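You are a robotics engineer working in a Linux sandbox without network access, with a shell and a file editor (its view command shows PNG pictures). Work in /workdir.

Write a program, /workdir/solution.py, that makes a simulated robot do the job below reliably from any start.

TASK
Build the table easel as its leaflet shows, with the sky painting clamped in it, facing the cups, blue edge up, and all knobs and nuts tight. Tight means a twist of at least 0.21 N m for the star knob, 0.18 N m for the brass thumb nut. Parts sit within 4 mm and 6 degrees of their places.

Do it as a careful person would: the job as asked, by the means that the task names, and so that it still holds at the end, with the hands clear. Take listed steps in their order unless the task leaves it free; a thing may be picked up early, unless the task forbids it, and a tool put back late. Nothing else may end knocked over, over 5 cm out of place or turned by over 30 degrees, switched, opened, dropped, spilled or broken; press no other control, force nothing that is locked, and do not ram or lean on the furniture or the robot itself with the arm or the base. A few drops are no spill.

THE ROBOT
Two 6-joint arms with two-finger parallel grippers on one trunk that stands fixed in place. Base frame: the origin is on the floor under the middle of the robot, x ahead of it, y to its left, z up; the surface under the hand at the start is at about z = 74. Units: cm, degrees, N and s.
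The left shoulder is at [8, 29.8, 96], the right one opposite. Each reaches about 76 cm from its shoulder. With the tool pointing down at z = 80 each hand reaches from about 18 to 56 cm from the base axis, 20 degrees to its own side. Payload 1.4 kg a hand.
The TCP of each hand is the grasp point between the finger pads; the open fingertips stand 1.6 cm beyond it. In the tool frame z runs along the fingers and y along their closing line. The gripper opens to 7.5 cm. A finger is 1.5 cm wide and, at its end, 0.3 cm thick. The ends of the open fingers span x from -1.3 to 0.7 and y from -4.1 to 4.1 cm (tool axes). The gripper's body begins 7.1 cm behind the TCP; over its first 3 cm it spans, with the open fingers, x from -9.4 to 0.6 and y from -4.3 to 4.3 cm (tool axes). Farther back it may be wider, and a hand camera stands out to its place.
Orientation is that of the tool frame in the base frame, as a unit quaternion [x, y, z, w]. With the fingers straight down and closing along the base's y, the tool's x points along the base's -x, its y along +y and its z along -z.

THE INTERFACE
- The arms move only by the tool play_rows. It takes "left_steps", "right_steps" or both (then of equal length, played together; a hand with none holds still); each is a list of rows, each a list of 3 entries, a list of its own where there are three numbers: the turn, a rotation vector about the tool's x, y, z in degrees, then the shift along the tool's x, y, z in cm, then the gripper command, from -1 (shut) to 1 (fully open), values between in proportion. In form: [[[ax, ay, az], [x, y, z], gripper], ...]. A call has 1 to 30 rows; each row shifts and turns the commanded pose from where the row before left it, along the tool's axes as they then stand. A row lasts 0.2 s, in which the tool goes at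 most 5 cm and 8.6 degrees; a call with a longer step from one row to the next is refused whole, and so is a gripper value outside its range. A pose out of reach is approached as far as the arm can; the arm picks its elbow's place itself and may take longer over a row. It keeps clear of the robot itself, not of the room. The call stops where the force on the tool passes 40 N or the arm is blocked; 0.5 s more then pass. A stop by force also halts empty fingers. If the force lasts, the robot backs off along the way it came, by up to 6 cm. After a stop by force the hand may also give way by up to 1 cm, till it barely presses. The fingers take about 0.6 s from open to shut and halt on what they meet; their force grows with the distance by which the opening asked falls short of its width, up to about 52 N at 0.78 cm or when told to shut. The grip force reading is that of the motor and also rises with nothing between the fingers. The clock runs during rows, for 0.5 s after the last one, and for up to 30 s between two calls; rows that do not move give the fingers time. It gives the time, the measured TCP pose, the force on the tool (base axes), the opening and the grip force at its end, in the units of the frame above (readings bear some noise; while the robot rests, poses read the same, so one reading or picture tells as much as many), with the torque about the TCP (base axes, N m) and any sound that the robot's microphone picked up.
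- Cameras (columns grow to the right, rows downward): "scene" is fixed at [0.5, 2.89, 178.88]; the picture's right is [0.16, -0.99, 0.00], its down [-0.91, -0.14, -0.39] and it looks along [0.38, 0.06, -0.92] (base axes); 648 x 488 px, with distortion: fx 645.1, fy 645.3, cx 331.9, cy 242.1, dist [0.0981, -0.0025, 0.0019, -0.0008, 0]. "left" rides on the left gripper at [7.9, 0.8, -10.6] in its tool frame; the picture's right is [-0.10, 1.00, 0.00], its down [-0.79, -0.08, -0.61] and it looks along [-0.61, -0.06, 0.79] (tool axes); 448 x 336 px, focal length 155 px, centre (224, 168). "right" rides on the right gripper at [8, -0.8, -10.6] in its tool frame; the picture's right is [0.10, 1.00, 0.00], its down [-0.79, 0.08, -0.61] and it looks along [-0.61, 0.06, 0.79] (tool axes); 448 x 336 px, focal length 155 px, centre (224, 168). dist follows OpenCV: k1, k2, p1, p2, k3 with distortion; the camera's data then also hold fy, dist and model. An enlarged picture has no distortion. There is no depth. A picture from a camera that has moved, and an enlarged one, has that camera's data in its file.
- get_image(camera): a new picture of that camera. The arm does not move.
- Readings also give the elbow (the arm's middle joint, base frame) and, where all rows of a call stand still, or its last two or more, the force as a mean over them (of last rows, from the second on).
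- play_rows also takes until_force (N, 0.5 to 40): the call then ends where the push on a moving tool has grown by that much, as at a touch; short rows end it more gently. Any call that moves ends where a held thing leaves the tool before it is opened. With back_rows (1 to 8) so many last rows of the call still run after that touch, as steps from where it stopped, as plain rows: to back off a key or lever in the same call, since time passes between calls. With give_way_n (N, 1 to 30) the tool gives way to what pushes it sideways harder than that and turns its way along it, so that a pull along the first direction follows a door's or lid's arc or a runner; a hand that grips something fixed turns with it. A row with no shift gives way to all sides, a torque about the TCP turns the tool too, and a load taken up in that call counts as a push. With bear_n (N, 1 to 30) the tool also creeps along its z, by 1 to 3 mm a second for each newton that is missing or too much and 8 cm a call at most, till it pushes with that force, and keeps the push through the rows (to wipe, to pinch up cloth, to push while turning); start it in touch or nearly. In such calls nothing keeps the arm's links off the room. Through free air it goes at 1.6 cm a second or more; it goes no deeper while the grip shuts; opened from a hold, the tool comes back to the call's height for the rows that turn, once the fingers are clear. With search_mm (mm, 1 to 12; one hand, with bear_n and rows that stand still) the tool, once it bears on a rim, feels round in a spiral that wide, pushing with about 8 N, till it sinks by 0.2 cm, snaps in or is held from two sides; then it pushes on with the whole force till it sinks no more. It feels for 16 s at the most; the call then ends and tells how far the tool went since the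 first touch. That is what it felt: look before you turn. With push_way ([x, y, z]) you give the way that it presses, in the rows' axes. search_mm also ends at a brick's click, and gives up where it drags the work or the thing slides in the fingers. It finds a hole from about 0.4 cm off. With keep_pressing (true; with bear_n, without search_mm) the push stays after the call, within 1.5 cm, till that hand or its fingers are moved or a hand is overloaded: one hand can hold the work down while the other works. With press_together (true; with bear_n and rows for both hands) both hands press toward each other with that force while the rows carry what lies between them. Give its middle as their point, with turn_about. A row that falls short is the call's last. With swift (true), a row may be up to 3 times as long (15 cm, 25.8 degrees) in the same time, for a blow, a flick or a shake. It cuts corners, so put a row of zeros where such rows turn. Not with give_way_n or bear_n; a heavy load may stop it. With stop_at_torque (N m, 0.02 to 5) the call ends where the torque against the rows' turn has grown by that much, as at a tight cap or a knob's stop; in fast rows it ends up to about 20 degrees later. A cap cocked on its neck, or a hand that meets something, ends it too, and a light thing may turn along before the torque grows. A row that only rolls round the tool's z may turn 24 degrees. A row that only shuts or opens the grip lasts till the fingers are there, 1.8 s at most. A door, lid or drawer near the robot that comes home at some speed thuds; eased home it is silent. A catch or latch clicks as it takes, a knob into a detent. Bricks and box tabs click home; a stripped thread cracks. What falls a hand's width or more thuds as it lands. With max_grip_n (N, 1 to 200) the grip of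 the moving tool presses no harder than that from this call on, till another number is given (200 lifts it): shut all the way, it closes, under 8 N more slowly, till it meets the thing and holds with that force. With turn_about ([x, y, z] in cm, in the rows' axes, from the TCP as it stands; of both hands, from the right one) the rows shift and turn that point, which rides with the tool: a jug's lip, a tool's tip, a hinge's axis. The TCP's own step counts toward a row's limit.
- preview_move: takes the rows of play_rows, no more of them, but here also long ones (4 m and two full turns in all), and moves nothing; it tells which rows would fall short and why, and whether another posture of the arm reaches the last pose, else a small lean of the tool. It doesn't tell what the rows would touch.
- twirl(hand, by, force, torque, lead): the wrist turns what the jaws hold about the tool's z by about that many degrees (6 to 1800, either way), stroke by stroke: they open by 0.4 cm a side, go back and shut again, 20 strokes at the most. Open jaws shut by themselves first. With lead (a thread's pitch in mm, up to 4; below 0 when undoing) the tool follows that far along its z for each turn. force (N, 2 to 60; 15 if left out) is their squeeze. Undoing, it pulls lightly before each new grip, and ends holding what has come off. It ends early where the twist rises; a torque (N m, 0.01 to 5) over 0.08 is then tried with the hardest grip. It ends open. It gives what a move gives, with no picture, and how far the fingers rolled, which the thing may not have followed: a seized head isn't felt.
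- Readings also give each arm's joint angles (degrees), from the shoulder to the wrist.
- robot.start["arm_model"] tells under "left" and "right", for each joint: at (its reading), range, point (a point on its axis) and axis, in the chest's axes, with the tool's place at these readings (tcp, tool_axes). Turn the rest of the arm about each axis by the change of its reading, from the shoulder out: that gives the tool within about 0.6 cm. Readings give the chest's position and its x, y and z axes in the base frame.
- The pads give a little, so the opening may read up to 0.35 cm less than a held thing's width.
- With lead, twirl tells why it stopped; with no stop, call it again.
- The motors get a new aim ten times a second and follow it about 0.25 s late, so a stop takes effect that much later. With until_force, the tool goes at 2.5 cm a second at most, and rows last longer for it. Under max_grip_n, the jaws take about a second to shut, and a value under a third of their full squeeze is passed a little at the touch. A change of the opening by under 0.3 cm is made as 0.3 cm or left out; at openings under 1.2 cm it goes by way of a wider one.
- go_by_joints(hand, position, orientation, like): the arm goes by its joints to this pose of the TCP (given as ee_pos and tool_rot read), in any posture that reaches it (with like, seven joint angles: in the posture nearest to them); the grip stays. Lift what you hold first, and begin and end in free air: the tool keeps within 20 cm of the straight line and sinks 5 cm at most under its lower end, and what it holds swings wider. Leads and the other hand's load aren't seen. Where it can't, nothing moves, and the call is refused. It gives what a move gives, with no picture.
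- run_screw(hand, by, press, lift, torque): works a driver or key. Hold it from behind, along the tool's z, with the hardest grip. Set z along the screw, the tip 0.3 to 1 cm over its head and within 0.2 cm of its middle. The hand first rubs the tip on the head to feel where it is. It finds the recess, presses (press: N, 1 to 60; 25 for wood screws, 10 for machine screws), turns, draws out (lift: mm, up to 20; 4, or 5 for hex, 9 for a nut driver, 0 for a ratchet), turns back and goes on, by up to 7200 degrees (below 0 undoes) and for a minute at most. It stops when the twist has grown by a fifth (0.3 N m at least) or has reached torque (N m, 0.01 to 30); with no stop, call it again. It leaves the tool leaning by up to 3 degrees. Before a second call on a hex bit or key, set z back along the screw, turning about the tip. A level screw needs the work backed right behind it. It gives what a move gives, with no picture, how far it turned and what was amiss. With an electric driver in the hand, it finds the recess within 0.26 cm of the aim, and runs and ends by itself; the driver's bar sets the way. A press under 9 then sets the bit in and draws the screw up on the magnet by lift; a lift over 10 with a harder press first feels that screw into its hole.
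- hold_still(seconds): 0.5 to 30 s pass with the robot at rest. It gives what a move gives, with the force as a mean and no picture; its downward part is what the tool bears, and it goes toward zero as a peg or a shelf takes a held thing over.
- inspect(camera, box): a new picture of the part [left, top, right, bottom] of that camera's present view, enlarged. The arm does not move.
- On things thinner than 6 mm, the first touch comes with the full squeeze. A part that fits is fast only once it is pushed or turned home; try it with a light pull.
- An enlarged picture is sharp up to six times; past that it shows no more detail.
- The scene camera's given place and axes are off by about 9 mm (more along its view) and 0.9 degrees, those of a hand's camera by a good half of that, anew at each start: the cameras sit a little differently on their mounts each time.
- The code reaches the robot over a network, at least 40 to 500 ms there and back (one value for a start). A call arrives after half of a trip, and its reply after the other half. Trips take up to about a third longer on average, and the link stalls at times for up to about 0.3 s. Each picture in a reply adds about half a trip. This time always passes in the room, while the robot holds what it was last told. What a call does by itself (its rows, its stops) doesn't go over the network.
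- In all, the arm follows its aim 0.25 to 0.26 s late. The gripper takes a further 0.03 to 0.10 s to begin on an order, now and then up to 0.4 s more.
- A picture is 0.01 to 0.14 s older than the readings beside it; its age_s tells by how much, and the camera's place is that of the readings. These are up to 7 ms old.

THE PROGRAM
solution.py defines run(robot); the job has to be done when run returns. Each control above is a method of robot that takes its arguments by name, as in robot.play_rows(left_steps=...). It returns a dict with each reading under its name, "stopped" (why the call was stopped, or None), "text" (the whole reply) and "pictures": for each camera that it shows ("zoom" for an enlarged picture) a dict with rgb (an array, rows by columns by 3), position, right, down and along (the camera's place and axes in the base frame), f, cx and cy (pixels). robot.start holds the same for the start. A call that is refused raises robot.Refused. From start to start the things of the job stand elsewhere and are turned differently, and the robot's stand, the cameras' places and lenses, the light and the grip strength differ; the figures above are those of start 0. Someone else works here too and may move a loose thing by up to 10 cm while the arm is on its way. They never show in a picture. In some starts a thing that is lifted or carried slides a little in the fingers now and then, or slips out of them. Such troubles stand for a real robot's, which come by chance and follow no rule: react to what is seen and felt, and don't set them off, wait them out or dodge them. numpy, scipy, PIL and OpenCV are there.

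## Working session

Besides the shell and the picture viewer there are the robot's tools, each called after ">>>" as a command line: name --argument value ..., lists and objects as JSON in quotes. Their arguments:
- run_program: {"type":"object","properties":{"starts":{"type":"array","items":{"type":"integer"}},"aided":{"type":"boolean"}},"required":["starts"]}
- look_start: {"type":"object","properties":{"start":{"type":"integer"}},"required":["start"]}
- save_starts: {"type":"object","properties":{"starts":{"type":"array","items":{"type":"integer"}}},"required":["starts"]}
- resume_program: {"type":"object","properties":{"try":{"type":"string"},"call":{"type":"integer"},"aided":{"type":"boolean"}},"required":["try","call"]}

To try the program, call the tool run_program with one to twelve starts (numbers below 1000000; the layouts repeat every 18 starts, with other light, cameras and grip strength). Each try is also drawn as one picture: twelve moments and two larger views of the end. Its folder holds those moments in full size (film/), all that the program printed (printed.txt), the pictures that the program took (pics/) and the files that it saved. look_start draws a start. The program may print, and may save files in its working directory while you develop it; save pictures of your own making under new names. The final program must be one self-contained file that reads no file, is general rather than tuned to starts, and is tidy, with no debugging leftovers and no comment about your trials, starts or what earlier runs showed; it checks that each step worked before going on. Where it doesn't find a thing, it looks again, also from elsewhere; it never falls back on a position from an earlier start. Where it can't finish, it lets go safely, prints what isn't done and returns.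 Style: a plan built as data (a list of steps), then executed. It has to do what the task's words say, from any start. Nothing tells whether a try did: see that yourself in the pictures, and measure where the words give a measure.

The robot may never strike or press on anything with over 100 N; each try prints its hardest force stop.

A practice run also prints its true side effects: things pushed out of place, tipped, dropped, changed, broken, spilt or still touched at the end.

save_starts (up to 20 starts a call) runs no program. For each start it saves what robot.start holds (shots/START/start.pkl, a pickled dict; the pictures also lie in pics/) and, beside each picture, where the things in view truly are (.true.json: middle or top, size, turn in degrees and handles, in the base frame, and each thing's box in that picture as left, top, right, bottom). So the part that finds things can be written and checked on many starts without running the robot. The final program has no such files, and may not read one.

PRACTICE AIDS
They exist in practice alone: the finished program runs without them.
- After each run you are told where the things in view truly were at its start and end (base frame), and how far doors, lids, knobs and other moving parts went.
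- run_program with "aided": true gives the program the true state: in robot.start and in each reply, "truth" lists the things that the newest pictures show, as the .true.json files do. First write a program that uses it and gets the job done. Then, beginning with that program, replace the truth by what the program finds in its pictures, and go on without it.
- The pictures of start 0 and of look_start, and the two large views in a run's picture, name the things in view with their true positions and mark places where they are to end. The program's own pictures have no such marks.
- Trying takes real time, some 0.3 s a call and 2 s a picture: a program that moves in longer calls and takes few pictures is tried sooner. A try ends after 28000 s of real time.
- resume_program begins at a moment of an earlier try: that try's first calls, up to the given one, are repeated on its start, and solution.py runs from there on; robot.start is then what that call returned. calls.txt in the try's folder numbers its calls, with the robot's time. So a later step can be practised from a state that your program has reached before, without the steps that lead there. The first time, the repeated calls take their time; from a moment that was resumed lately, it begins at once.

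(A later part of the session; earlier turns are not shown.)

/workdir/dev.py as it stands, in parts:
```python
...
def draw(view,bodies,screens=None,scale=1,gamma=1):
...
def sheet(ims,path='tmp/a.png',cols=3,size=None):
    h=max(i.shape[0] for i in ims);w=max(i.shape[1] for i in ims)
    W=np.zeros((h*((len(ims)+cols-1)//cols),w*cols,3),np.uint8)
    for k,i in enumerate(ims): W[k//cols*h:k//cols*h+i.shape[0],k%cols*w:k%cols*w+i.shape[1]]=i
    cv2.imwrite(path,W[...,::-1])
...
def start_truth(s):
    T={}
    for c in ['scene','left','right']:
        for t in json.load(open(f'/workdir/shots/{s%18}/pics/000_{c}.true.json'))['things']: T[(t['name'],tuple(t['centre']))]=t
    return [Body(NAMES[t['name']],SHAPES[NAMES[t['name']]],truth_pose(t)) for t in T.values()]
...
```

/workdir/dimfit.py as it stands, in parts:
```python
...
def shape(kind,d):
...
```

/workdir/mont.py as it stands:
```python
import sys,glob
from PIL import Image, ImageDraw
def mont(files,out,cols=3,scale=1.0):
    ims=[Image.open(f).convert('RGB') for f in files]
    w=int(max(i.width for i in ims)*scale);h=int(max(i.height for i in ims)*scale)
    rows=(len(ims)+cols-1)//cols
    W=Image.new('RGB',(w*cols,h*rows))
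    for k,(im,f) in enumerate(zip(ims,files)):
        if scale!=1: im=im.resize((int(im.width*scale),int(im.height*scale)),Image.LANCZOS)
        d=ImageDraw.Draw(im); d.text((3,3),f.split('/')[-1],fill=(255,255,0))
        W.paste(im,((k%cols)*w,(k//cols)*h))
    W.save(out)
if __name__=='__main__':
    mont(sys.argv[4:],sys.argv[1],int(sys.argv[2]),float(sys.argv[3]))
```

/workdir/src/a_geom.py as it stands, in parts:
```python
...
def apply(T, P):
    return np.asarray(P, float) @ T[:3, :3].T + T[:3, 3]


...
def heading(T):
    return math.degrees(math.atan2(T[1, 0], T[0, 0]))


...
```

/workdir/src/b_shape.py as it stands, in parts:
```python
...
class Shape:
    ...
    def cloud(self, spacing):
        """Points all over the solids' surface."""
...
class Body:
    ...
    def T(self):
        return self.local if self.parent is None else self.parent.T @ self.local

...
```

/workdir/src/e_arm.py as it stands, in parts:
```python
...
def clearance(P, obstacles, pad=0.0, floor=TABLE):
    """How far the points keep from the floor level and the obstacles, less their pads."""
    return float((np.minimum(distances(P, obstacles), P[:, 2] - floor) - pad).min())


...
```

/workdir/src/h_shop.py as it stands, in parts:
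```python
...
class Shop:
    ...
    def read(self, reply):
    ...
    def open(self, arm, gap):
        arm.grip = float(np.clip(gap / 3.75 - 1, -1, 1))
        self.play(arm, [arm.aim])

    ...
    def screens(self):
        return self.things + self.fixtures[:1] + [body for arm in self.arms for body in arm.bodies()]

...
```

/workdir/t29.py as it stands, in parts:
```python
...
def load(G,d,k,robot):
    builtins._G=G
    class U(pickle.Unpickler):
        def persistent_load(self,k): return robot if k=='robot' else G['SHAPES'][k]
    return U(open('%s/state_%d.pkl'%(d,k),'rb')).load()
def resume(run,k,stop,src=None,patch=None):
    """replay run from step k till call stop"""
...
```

```bash
cd /workdir && cat src/c_parts.py src/e_arm.py; python mont.py tmp/a.png 2 1.0 runs/035_start54/v058.jpg runs/035_start54/v060.jpg
```

```text
# Each part's origin is the middle of its underside, x runs along it and its front is -y.
BOARD, BEAM, SOCKET = 2.0, 3.6, 3.6
STUD_X, STUD_Y, STUD_TOP = 10.0, 3.75, 7.0
POST_X, POST_TOP, POST_TIP, CROSS_HOLE = 5.0, 23.8, 26.2, 5.2
PEG_SHANK, PEG_LENGTH = 2.6, 4.9
WELL_X, WELL_Y, WELL_DEPTH = 7.0, -4.0, 1.0
LEDGE, LEDGE_Y, CLAMP_Y = 2.2, 1.1, 1.0


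def part_shapes():
    base = Shape().block(both(12.5), both(7.25), (0.05, BOARD - 0.03))
    beam = Shape().block(both(12), both(2), (0, BEAM))
    ledge = Shape().bar(both(10.5), [(2.8, 0), (2.8, LEDGE), (-1.8, LEDGE), (-1.8, 3.97), (-2.8, 3.97), (-2.8, 0)])
    ledge.box(both(10.5), both(2.8), (0, LEDGE)).box(both(10.5), (-2.8, -1.8), (0, 3.97))
    clamp = Shape().bar(both(7.5), [(2.9, 0), (2.9, 2.3), (-2.9, 2.3), (-2.9, 0), (-2.25, 0), (-2.25, 0.7), (2.25, 0.7), (2.25, 0)])
    clamp.box(both(7.5), both(2.9), (0.7, 2.3)).box(both(7.5), (-2.9, -2.25), (0, 0.7)).box(both(7.5), (2.25, 2.9), (0, 0.7))
    rail = Shape().block(both(6.8), both(1.2), (0, 1.2))
    post = Shape().block(both(0.9), both(0.9), (0.23, 22.9)).frame(both(0.6), both(0.6), POST_TOP).frame(both(0.76), both(0.76), 0)
    for taper in (((0.9, 0.23), (0.76, 0)), ((0.9, 22.9), (0.6, POST_TOP))):
        post.solid([(a * w, b * w, z) for a in (-1, 1) for b in (-1, 1) for w, z in taper])
    post.barrel(0, 0, (POST_TOP, POST_TIP - 0.1), 0.3).ring((0, 0, POST_TIP - 0.1), 0.28)
    for k in (-1, 1):
        base.barrel(k * STUD_X, STUD_Y, (BOARD, STUD_TOP - 0.15), 0.39).ring((k * STUD_X, STUD_Y, STUD_TOP - 0.15), 0.37)
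        base.ring((k * WELL_X, WELL_Y, BOARD - 0.03), 2.12)
        beam.ring((k * STUD_X, 0, BEAM), 0.5).frame(both(0.93, k * POST_X), both(0.93), BEAM)
        ledge.frame(both(0.93, k * POST_X), both(0.93, LEDGE_Y), LEDGE)
        clamp.frame(both(0.93, k * POST_X), both(0.93, CLAMP_Y), 2.3)
        rail.ring((k * POST_X, 0, 1.2), 0.56)
        post.ring((0, k * 0.9, CROSS_HOLE), 0.41, X, Z)
        for j in (-1, 1):
            post.line((k * 0.9, j * 0.9, 22.9), (k * 0.6, j * 0.6, POST_TOP))
    peg = Shape().barrel(0, 0, (0, 0.25), 0.27, 0.39).barrel(0, 0, (0.25, PEG_SHANK), 0.39).ring((0, 0, 0.01), 0.27)
    peg.barrel(0, 0, (PEG_SHANK, PEG_LENGTH - 0.05), 0.7).ring((0, 0, PEG_SHANK), 0.7).ring((0, 0, PEG_LENGTH - 0.04), 0.66)
    cup = Shape().barrel(0, 0, (0, 3.3), 2.04, 2.07).ring((0, 0, 3.36), 2.17).ring((0, 0, 0.03), 2.04)
    nut = Shape().barrel(0, 0, (0.6, 1.4), 1.28).barrel(0, 0, (0, 0.6), 0.73)
    nut.ring((0, 0, 0.6), 1.28).ring((0, 0, 1.4), 1.28).ring((0, 0, 1.5), 0.31)
    knob = Shape().barrel(0, 0, (0.48, 1.45), 1.5).barrel(0, 0, (0, 0.48), 0.8)
    knob.ring((0, 0, 0.48), 1.5).ring((0, 0, 1.5), 1.47).ring((0, 0, 1.5), 0.4)
    painting = Shape().block(both(8.97), both(0.89), (0, 12.97))
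    return {"base": base, "beam": beam, "knob": knob, "upright": post, "peg": peg, "ledge": ledge,
            "painting": painting, "clamp": clamp, "rail": rail, "nut": nut, "cup": cup}


SHAPES = part_shapes()
CROSS_RINGS = Shape().ring((0, -0.9, CROSS_HOLE), 0.41, X, Z).ring((0, 0.9, CROSS_HOLE), 0.41, X, Z)
CROSS_RINGS.box(both(0.4), both(0.4), both(0.4, CROSS_HOLE))


def finger_shape(way):
    """One finger in the tool's axes, its pad at y = 0."""
    def piece(*corners):
        return shape.solid([(x, way * y, z) for x, ys, z in corners for y in ys])

    shape = Shape()
    shape.line(*[(x, way * y, z) for x, y, z in ((0.74, 2.28, -5.0), (0.72, 0.75, -1.29), (0.7, 0.27, 1.46), (0.62, 0.04, 1.55),
                                                 (-0.34, 0, 1.36), (-1.59, 0.01, 0.08), (-4.66, 0.21, -3.3))])
    piece((0.7, (0, 0.28), 1.55), (-0.35, (0, 0.25), 1.4), (0.72, (0, 0.75), -1.3), (-2.85, (0.1, 0.6), -1.3))
    piece((0.72, (0, 0.75), -1.3), (-2.85, (0.1, 0.6), -1.3), (0.74, (0.2, 2.2), -4.6), (-6.2, (0.2, 2.0), -4.6))
    piece((0.75, (0.2, 2.7), -4.6), (-9.5, (0.2, 2.7), -4.6), (0.75, (-0.5, 2.7), -7.1), (-9.5, (-0.5, 2.7), -7.1))
    return shape


def hand_shape():
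    hand = Shape().box((-9.4, 0.75), both(4.3), (-9.0, -5.7)).box((-9.4, -6.8), both(1.7), (-11.6, -9.0))
    return hand.cylinder(-HAND[0], 0, (-19.5, -9.0), (3.1, 3.1), 10)


def lens_shape(mount):
    """The hand's camera and its boom, in the tool's axes."""
    cube = apply(mount, list(itertools.product(both(1.3), both(1.3), (-2.8, -0.3))))
    return Shape().solid(cube).solid([apply(mount, (0, 0, -1.6)) * (k, k, 1) + (0, y, z) for k in (0, 1)
                                      for y in both(0.7) for z in both(0.7)])


FINGERS = {way: finger_shape(way) for way in (-1, 1)}
HAND_SHAPE = hand_shape()
LIMBS = [Shape().cylinder(0, 0, (-14, 4.5), (5, 5), 8),
         Shape().box(both(3), both(3.2), (0, 20)).box(both(3.8), both(4.2), (18, 30.2)),
         Shape().box((-3.5, 6), both(4.2), (-3.5, 9.5)).box((5, 24.5), both(3), (3, 9)),
         Shape().box((-3, 6), both(3.8), (-3.2, 3.2)).box((3, 10.3), both(3.2), (-10.6, -2)),
         Shape().box(both(3.2), both(3.2), (-3, 3))]
STAND = Shape().box((-14, 16.25), both(43.3), (79.5, 85.8)).cylinder(-4.4, 0.6, (83, 150), (4.5, 4.5), 8)
STAND.line((16.25, -43, 79.5), (16.25, 43, 79.5)).line((8, -43.3, 85.8), (16.25, -43.3, 85.8), (16.25, 43.3, 85.8), (8, 43.3, 85.8))


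# ---------------------------------------------------------------- an arm as it truly stands

JOINT_AXES = (2, 1, 1, 1, 0, 2)
WEIGHTS = ((1, (0, 0, 15), 1.3), (2, (14, 0, 5), 1.0), (3, (4, 0, -4), 0.5), (6, (-4, 0, -9), 0.8))
ERRORS, PASSING = 28, slice(22, 28)
FINGER_CLOUDS = {way: FINGERS[way].cloud(0.8) for way in FINGERS}
LIMB_CLOUDS = {2: LIMBS[2].cloud(3.0), 3: LIMBS[3].cloud(2.2)}


def error_terms(F):
    """How the tool is turned and shifted from its reading by one standard deviation of each of the arm's errors.

    They are: the joints' zeros, their sag, the hand's seat, the stand's, and a rest that passes as the arm moves."""
    R, p = F[6][:3, :3], F[6][:3, 3]
    axes = np.array([frame[:3, k] for frame, k in zip(F, JOINT_AXES)])
    origins = np.array([frame[:3, 3] for frame in F[:6]])
    J = np.r_[axes.T, np.cross(axes, p - origins).T]
    centres = np.array([apply(F[i], c) for i, c, _ in WEIGHTS])
    borne = np.triu(np.ones((4, 4))) * [mass for *_, mass in WEIGHTS]
    arms = borne @ centres - borne.sum(1)[:, None] * origins[1:5]
    torques = 0.098 * (arms[:, 0] * axes[1:5, 1] - arms[:, 1] * axes[1:5, 0])
    return np.hstack([J * math.radians(1.7), J[:, 1:5] * torques * np.radians([0.3, 0.3, 1, 1]),
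                      np.kron(np.diag([math.radians(1.5), 0.35]), R), play(1.0, 0.35), play(0.25, 0.12)])


class Arm:
    """One arm: its readings, what is known of their errors, and its bodies."""

    def __init__(self, side, mount):
        self.side, self.mount, self.errors = side, mount, np.zeros(ERRORS)
        self.reading, self.aim, self.gap, self.grip = np.eye(4), np.eye(4), 7.5, 1.0
        self.load, self.grasp, self.watching = None, None, False
        self.tool = Body("tool", None, np.eye(4))
        self.camera = Body("camera", None, mount, self.tool)
        self.fingers = [Body("robot", FINGERS[way], np.eye(4), self.tool) for way in (-1, 1)]
        self.hand = [Body("robot", HAND_SHAPE, np.eye(4), self.tool), Body("lens", lens_shape(mount), np.eye(4), self.tool)]
        self.limbs = [Body("robot", shape, np.eye(4)) for shape in LIMBS]
        self.hand_cloud = np.vstack([body.shape.cloud(1.3) for body in self.hand])

    @property
    def q(self):
        return inverse(self.side, self.reading)

    def bodies(self):
        return self.fingers + self.hand + self.limbs

    def tool_of(self, F):
        return nudged(F[6], F[6][:3, 3], error_terms(F) @ self.errors)

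    def update(self):
        F = links(self.side, self.q)
        self.tool.local = self.tool_of(F)
        for way, finger in zip((-1, 1), self.fingers):
            finger.local = shift(y=way * self.gap / 2)
        for limb, frame in zip(self.limbs, F):
            limb.local = frame

    def joints_for(self, T, rounds=2):
        """The joint readings with which the tool is truly at T."""
        aim, q = T, inverse(self.side, T)
        for _ in range(rounds):
            aim = aim @ inv(self.tool_of(links(self.side, q))) @ T
            q = inverse(self.side, aim)
        return q

    def outline(self, gap):
        """Points on the hand in the tool's axes, and the room that each of them wants."""
        fingers = np.vstack([FINGER_CLOUDS[way] + (0, way * gap / 2, 0) for way in (-1, 1)])
        return np.vstack([fingers, self.hand_cloud]), np.r_[0.06 * (1.55 - fingers[:, 2]), np.full(len(self.hand_cloud), 0.5)]

    def room(self, qs, gap, obstacles, load=np.zeros((0, 3)), floor=TABLE):
        """The least clearance (cm) of the arm, and of points that it carries, over these postures."""
        points, pad = self.outline(gap)
        pad = np.r_[pad, np.zeros(len(load)), np.full(sum(map(len, LIMB_CLOUDS.values())), 0.5)]
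        clouds, least = [], 9.0
        for q in qs:
            F = links(self.side, q)
            hand = apply(self.tool_of(F), np.vstack([points, load]))
            clouds += [hand] + [apply(F[i], cloud) for i, cloud in LIMB_CLOUDS.items()]
            for i in range(3):
                least = min(least, 2 * LIMBS[i].distance(apply(inv(F[i]), hand[len(points) - len(self.hand_cloud)::3])).min() + 1.0)
        return min(least, clearance(np.vstack(clouds), obstacles, np.tile(pad, len(qs)), floor))


def distances(P, obstacles):
    """How far each point keeps from the obstacles; from 3.5 cm on, all is one."""
    d = np.full(len(P), 3.5)
    low, high = P.min(0) - 3.5, P.max(0) + 3.5
    for body in obstacles:
        lo, hi = body.bounds()
        if np.all(lo < high) and np.all(hi > low):
            near = np.flatnonzero(P[:, 2] < hi[2] + 3.5)
            for k in (0, 1):
                near = near[np.abs(P[near, k] - (lo[k] + hi[k]) / 2) < (hi[k] - lo[k]) / 2 + 3.5]
            if len(near):
                d[near] = np.minimum(d[near], body.shape.distance(apply(inv(body.T), P[near])))
    return d


def clearance(P, obstacles, pad=0.0, floor=TABLE):
    """How far the points keep from the floor level and the obstacles, less their pads."""
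    return float((np.minimum(distances(P, obstacles), P[:, 2] - floor) - pad).min())


class Doubt:
    """The joint covariance of all that is estimated: poses of bodies and errors of arms."""

    def __init__(self):
        self.spans, self.P = {}, np.zeros((0, 0))

    def reset(self, key, basis):
        if key not in self.spans:
            self.spans[key] = slice(len(self.P), len(self.P) + len(basis))
            self.P = np.pad(self.P, (0, len(basis)))
        self.P[self.spans[key]] = self.P[:, self.spans[key]] = 0
        self.widen(key, basis)

    def widen(self, key, basis):
        self.P[self.spans[key], self.spans[key]] += basis @ basis.T

    def widen_together(self, bases):
        """Widen the doubt of several bodies by steps that they take in common."""
        rows = [k for key in bases for k in range(len(self.P))[self.spans[key]]]
        steps = np.array([step for basis in bases.values() for step in basis])
        self.P[np.ix_(rows, rows)] += steps @ steps.T if rows else 0

    def fade(self, arm, keep):
        """The passing part of an arm's error is renewed as the arm moves."""
        rows = np.arange(len(self.P))[self.spans[arm]][PASSING]
        arm.errors[PASSING] *= keep
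        self.P[rows] *= keep
        self.P[:, rows] *= keep
        self.P[rows, rows] += 1 - keep ** 2

    def freedom(self, bodies, arms):
        """The steps of these bodies and of the arms' tools for a row of unit numbers, and the whole state's steps."""
        A = np.zeros((len(bodies) + len(arms), 6, len(self.P)))
        for rows, key in zip(A, bodies + arms):
            rows[:, self.spans[key]] = error_terms(links(key.side, key.q)) if key in arms else np.eye(6)
        A = A.reshape(-1, len(self.P))
        sizes, ways = np.linalg.eigh(A @ self.P @ A.T)
        sizes, ways = np.sqrt(sizes[sizes > 1e-10]), ways[:, sizes > 1e-10]
        steps = (ways * sizes).reshape(-1, 6, len(sizes))
        return dict(zip(bodies + [arm.tool for arm in arms], steps)), self.P @ A.T @ ways / sizes

    def accept(self, gain, a, spread):
        change = gain @ a
        self.P -= gain @ (np.eye(len(a)) - spread) @ gain.T
        for key, span in self.spans.items():
            if isinstance(key, Arm):
                key.errors += change[span]
                key.update()
            else:
                key.local = nudged(key.local, pivot_of(key), change[span])
```

View /workdir/runs/035_start54/film.png

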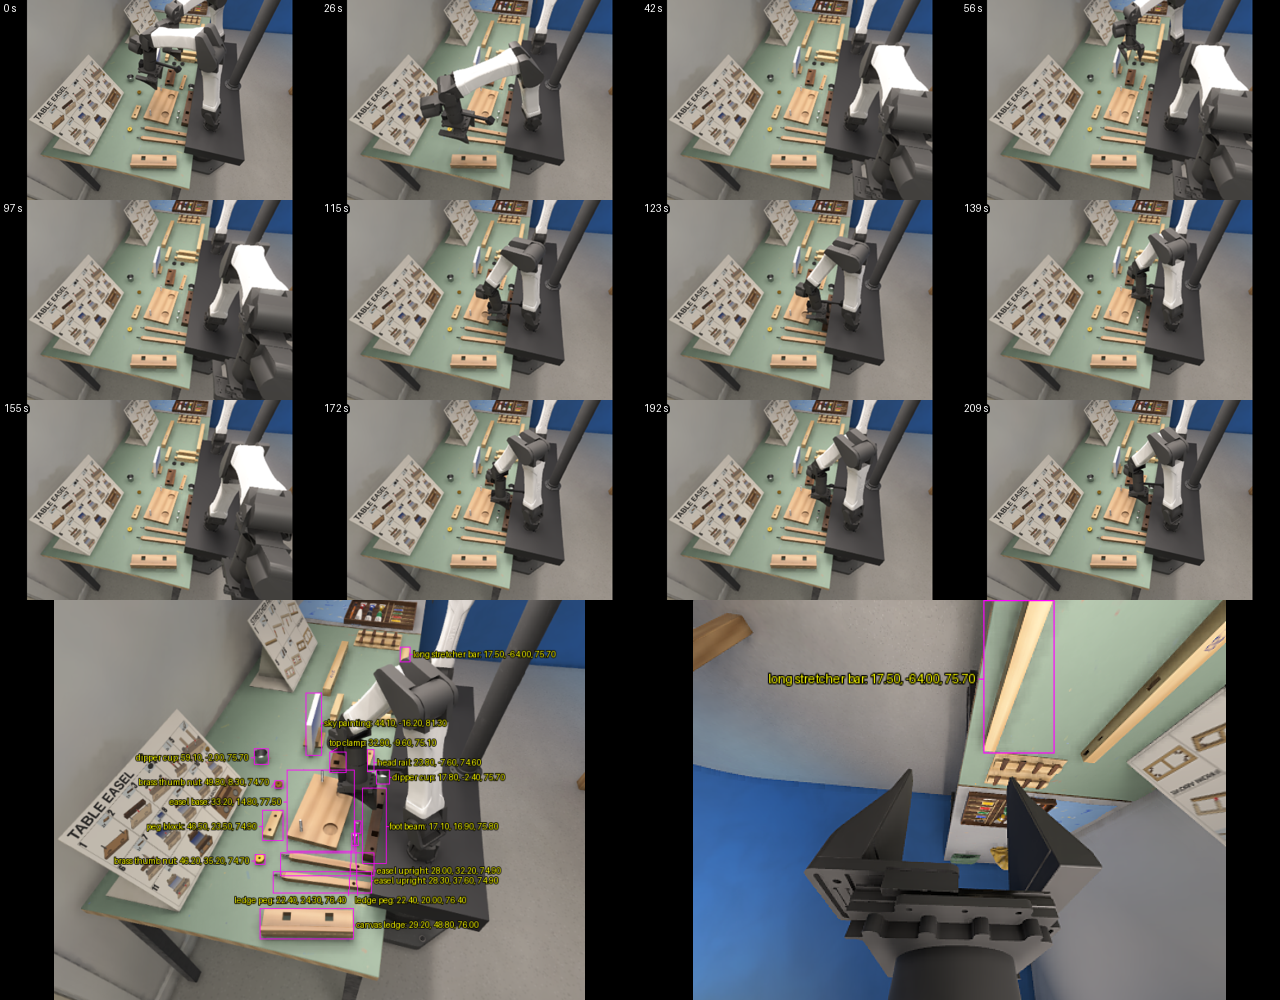

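```bash
cd /workdir && cat tr.py; python tr.py 035_start54 30 90 beam 2>&1 | head -50; python - <<'E'
exec(open('dev.py').read())
for s in range(18):
    B=start_truth(s); b=[x for x in B if x.kind=='beam']
    if b and b[0].T[0,3]<22.3:
        print(s,b[0].T[:2,3],heading(b[0].T),[(x.kind,x.T[:2,3].round(1).tolist()) for x in B if x is not b[0] and clearance(apply(b[0].T,b[0].shape.cloud(1.0)),[x],floor=0)<3.49])
E
```

```text
"""tr.py run first last kind... : readings and truth by call"""
import pickle,sys,glob
d=sorted(glob.glob('/workdir/runs/%s*'%sys.argv[1]))[-1]; f=open(d+'/replies.pkl','rb'); n=-1; a0,a1=map(int,sys.argv[2:4])
import re
m=re.search(r'#(\d+)',open(d+'/log.txt').read()); n+=int(m[1])
while n<a1:
    try: a,k,r=pickle.load(f)
    except EOFError: break
    n+=1
    if n>=a0 and a=='play_rows':
        h='left' if 'left_steps' in k else 'right'
        print(n,h[0],len(k[h+'_steps']),r[h+'_ee_pos'],'F',r[h+'_wrist_force'],'M',r[h+'_torque'],(r['stopped'] or '')[:18],*[(t['centre'],t['yaw'],t['tilt'],t['foot_top_z'][0]) for t in r.get('truth',[]) if any(x in t['name'] for x in sys.argv[4:]) and t['centre'][2]>77])
30 l 19 [17.83, 23.91, 83.54] F [1.7, 0.5, 0.7] M [0.01, 0.03, -0.09] 
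33 l 15 [18.06, 23.74, 80.27] F [1.1, -1.2, -1.1] M [0.0, 0.0, 0.03] 
34 l 10 [17.64, 23.92, 80.26] F [-0.2, 0.2, 0.1] M [-0.03, -0.02, 0.02] 
35 l 10 [17.59, 23.86, 80.35] F [0.0, 0.5, 0.2] M [-0.01, 0.0, 0.0] 
38 l 10 [17.53, 23.94, 80.29] F [-1.5, 0.0, 0.9] M [0.02, 0.02, 0.02] 
39 l 10 [17.5, 24.07, 80.2] F [1.5, -0.5, -0.4] M [-0.04, 0.03, 0.0] 
40 l 10 [17.55, 23.96, 80.28] F [0.2, 0.4, -0.3] M [0.04, 0.01, -0.01] 
41 l 14 [16.81, 23.89, 79.84] F [8.3, 5.5, 17.8] M [-0.9, -0.07, 0.3] 
42 l 5 [17.61, 23.87, 80.19] F [0.1, 0.4, -2.3] M [-0.02, 0.01, 0.01] 
43 l 5 [18.18, 23.82, 82.49] F [0.7, 0.8, -1.9] M [0.0, -0.04, -0.02] 
44 l 1 [18.19, 23.85, 82.48] F [0.8, -0.9, -1.0] M [-0.01, 0.01, -0.02] 
45 l 1 [17.88, 23.82, 83.34] F [2.2, -0.2, -0.5] M [0.0, -0.07, -0.03] 
48 l 15 [17.57, 23.93, 80.34] F [0.2, 0.4, 1.0] M [-0.05, 0.05, -0.01] 
49 l 10 [17.61, 23.9, 80.23] F [0.8, -0.9, 0.6] M [-0.02, 0.02, 0.0] 
50 l 10 [17.51, 23.98, 80.3] F [-1.8, 2.2, -0.5] M [-0.07, -0.05, -0.01] 
53 l 10 [17.53, 23.96, 80.3] F [-0.9, 0.4, -0.4] M [-0.07, -0.03, -0.03] 
54 l 10 [17.49, 24.01, 80.3] F [1.7, -0.3, 0.7] M [0.01, 0.0, 0.04] 
55 l 10 [17.49, 24.02, 80.3] F [1.2, -1.0, -1.0] M [0.02, 0.0, 0.0] 
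56 l 5 [20.18, 23.55, 80.18] F [-2.3, -0.5, 1.5] M [0.0, 0.0, 0.02] 
57 l 5 [20.5, 23.38, 82.61] F [0.1, 0.6, -2.2] M [-0.03, -0.01, 0.01] 
58 l 1 [20.53, 23.39, 82.68] F [-1.7, 0.4, -0.4] M [-0.08, -0.06, 0.01] 
59 l 5 [18.08, 15.89, 82.49] F [-1.9, 2.6, 0.9] M [-0.04, -0.01, -0.03] 
62 l 14 [18.4, 16.07, 80.36] F [0.7, 0.6, 0.4] M [-0.02, 0.01, 0.0] 
65 l 6 [18.1, 16.41, 79.68] F [5.2, -4.0, 19.2] M [-0.17, -0.4, 0.05] 
66 l 12 [18.6, 16.98, 79.72] F [-1.8, -6.1, 9.5] M [-0.22, -0.08, 0.1] 
67 l 6 [18.59, 17.02, 82.55] F [1.4, -0.5, -1.5] M [0.04, -0.05, -0.03] 
70 l 21 [6.56, 59.09, 107.19] F [-0.9, -2.9, -3.7] M [0.02, 0.0, -0.03] 
77 l 1 [6.55, 59.08, 107.2] F [0.4, -0.4, -0.3] M [0.02, 0.01, -0.01] 
78 l 21 [18.27, 18.15, 82.78] F [-0.8, 0.7, 0.9] M [0.02, 0.05, -0.04] 
81 l 14 [18.27, 17.86, 80.39] F [-0.4, 0.1, -0.6] M [0.01, 0.01, -0.01] 
82 l 10 [18.23, 18.27, 80.31] F [2.4, -2.3, -1.1] M [0.05, 0.02, -0.02] 
85 l 6 [18.22, 18.31, 79.71] F [2.5, -3.0, 18.6] M [-0.15, -0.36, 0.0] 
86 l 13 [19.26, 17.11, 79.89] F [-1.7, 2.8, 5.1] M [0.04, -0.04, 0.01] 
87 l 6 [19.32, 17.19, 82.79] F [-2.2, 2.0, 0.8] M [0.02, -0.05, 0.03] 
89 l 21 [6.73, 58.77, 107.3] F [0.8, 0.5, -1.6] M [0.02, 0.04, 0.02] 
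0 [17.6 14.1] -91.0 [('peg', [22.4, 20.0]), ('cup', [17.8, -2.4]), ('peg', [22.4, 24.3])]
4 [21.8  4.6] -89.0 [('peg', [27.3, 15.0]), ('rail', [28.8, 2.9])]
7 [17.4 21. ] -91.0 [('base', [30.4, 21.2]), ('upright', [19.0, 36.9])]
11 [18.1 13.3] -88.0 [('base', [30.1, 7.1]), ('upright', [17.5, 28.0])]
12 [22.  17.4] -90.0 []
```

View /workdir/tmp/a.png

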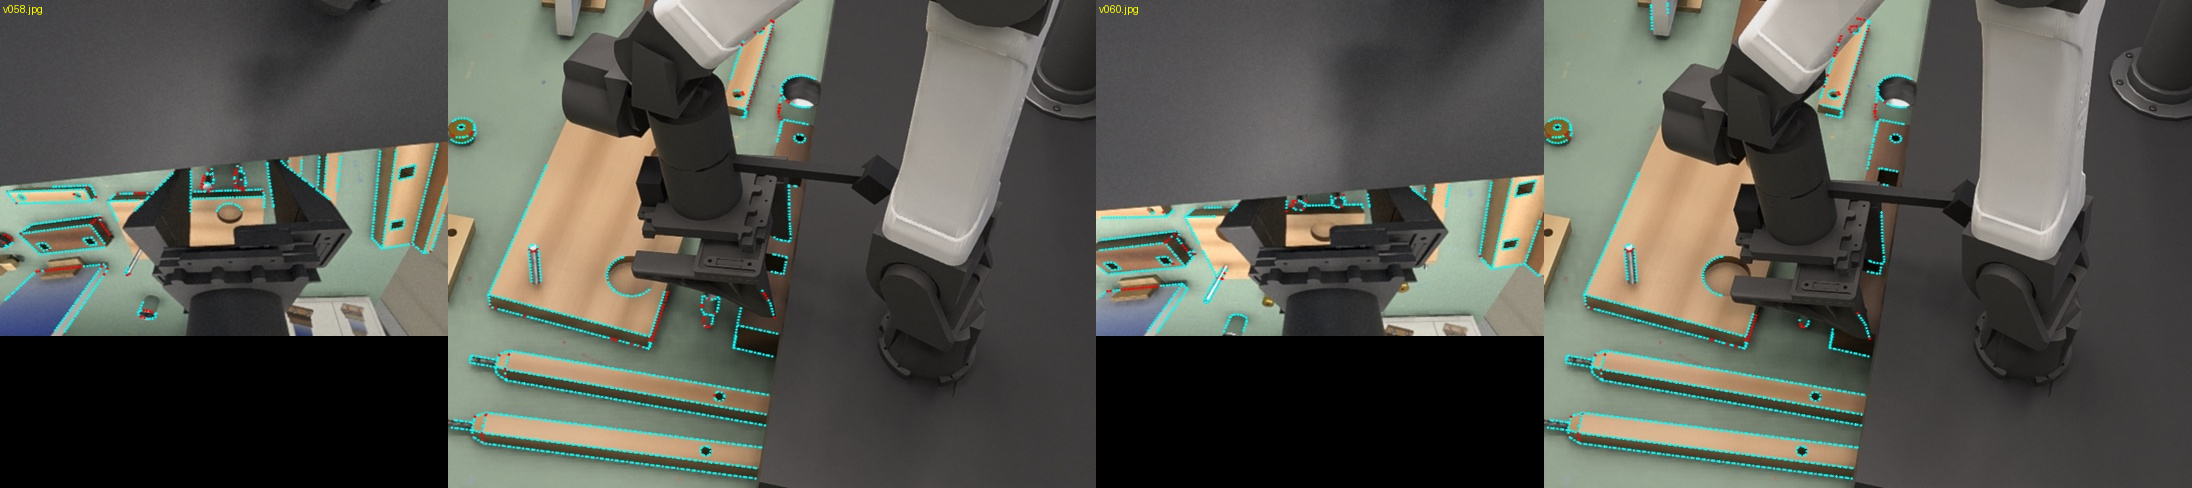

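```bash
cd /workdir && sed -i "s/ and t\['centre'\]\[2\]>77\]/ and t['centre'][2]>float(__import__('os').environ.get('ZMIN',0))]/" tr.py; python - <<'E'
import pickle
f=open('runs/035_start54/replies.pkl','rb'); last=None
for n in range(108):
    a,k,r=pickle.load(f)
    b=[(t['centre'],t['yaw'],t['tilt']) for t in r.get('truth',[]) if 'beam' in t['name']]
    if b and b!=last: print(n,a,b); last=b
E
ls runs/035_start54/pics | tr '\n' ' ' | cut -c1-1500
```

```text
0 start [([17.6, 14.1, 75.8], -91.0, 0)]
41 play_rows [([17.0, 14.1, 76.2], -91.0, 11)]
42 play_rows [([17.3, 14.1, 75.8], -91.0, 0)]
48 play_rows [([16.9, 17.1, 75.8], -91.0, 0)]
86 play_rows [([17.0, 17.1, 75.8], -91.0, 0)]
87 play_rows [([17.0, 17.0, 75.8], -91.0, 0)]
106 play_rows [([17.1, 16.9, 75.8], -91.0, 0)]
000_left.json 000_left.png 000_right.json 000_right.png 000_scene.json 000_scene.png 004_zoom.json 004_zoom.png 005_zoom.json 005_zoom.png 006_zoom.json 006_zoom.png 007_zoom.json 007_zoom.png 008_zoom.json 008_zoom.png 009_zoom.json 009_zoom.png 012_left.json 012_left.png 014_left.json 014_left.png 017_left.json 017_left.png 019_left.json 019_left.png 023_right.json 023_right.png 026_right.json 026_right.png 028_right.json 028_right.png 031_right.json 031_right.png 033_right.json 033_right.png 039_left.json 039_left.png 040_zoom.json 040_zoom.png 045_left.json 045_left.png 046_zoom.json 046_zoom.png 056_left.json 056_left.png 057_zoom.json 057_zoom.png 062_left.json 062_left.png 063_zoom.json 063_zoom.png 072_left.json 072_left.png 073_zoom.json 073_zoom.png 076_left.json 076_left.png 077_zoom.json 077_zoom.png 081_left.json 081_left.png 083_zoom.json 083_zoom.png 085_zoom.json 085_zoom.png 086_zoom.json 086_zoom.png 087_zoom.json 087_zoom.png 088_zoom.json 088_zoom.png 089_zoom.json 089_zoom.png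 091_zoom.json 091_zoom.png 095_left.json 095_left.png 096_zoom.json 096_zoom.png 099_left.json 099_left.png 100_zoom.json 100_zoom.png 105_left.json 105_left.png 108_zoom.json 108_zoom.png 109_zoom.json 109_zoom.png 110_zoom.json 110_zoom.png 111_zoom.json 111_zoom.png 112_zoom.json 112_zoom.png 113_zoom.json 113_zoom.png 116_left.json 116_left.png 118_zoom.json 118_zoom.png 121_left.json 121_left.png 122_zoom.json 122_zoom.png 128_left.json 128_left.png 
```

```bash
cd /workdir && cat > t31.py <<'E'
from t29 import *
exec(open('/workdir/dev.py').read())
G=resume('035_start54',1,37); w=G['W']; arm=w.arms[0]
print(G['fmt'](arm.reading),G['fmt'](arm.tool.T),G['fmt'](w.parts[1].T),G['fmt'](w.fixtures[0].T))
v=G['SHOTS'][-1]
im=draw(v,arm.fingers+[w.parts[1],w.fixtures[0]],w.screens(),5,0.6)
a=im[200*5:390*5,240*5:400*5]
b=cv2.resize((255*(v.rgb/255)**.6).astype(np.uint8),None,fx=5,fy=5,interpolation=cv2.INTER_CUBIC)[200*5:390*5,240*5:400*5]
sheet([a,b],cols=2)
E
python t31.py
```

```text
[17.59 23.86 80.35] [   1.1 -162.1   -5.7] [17.93 22.91 79.67] [  -3.3 -167.4   -0.8] [17.66 13.83 74.  ] [ 0.   0.  87.5] [ 0.2  -0.07 -0.07] [ 0.   0.  -0.4]
```

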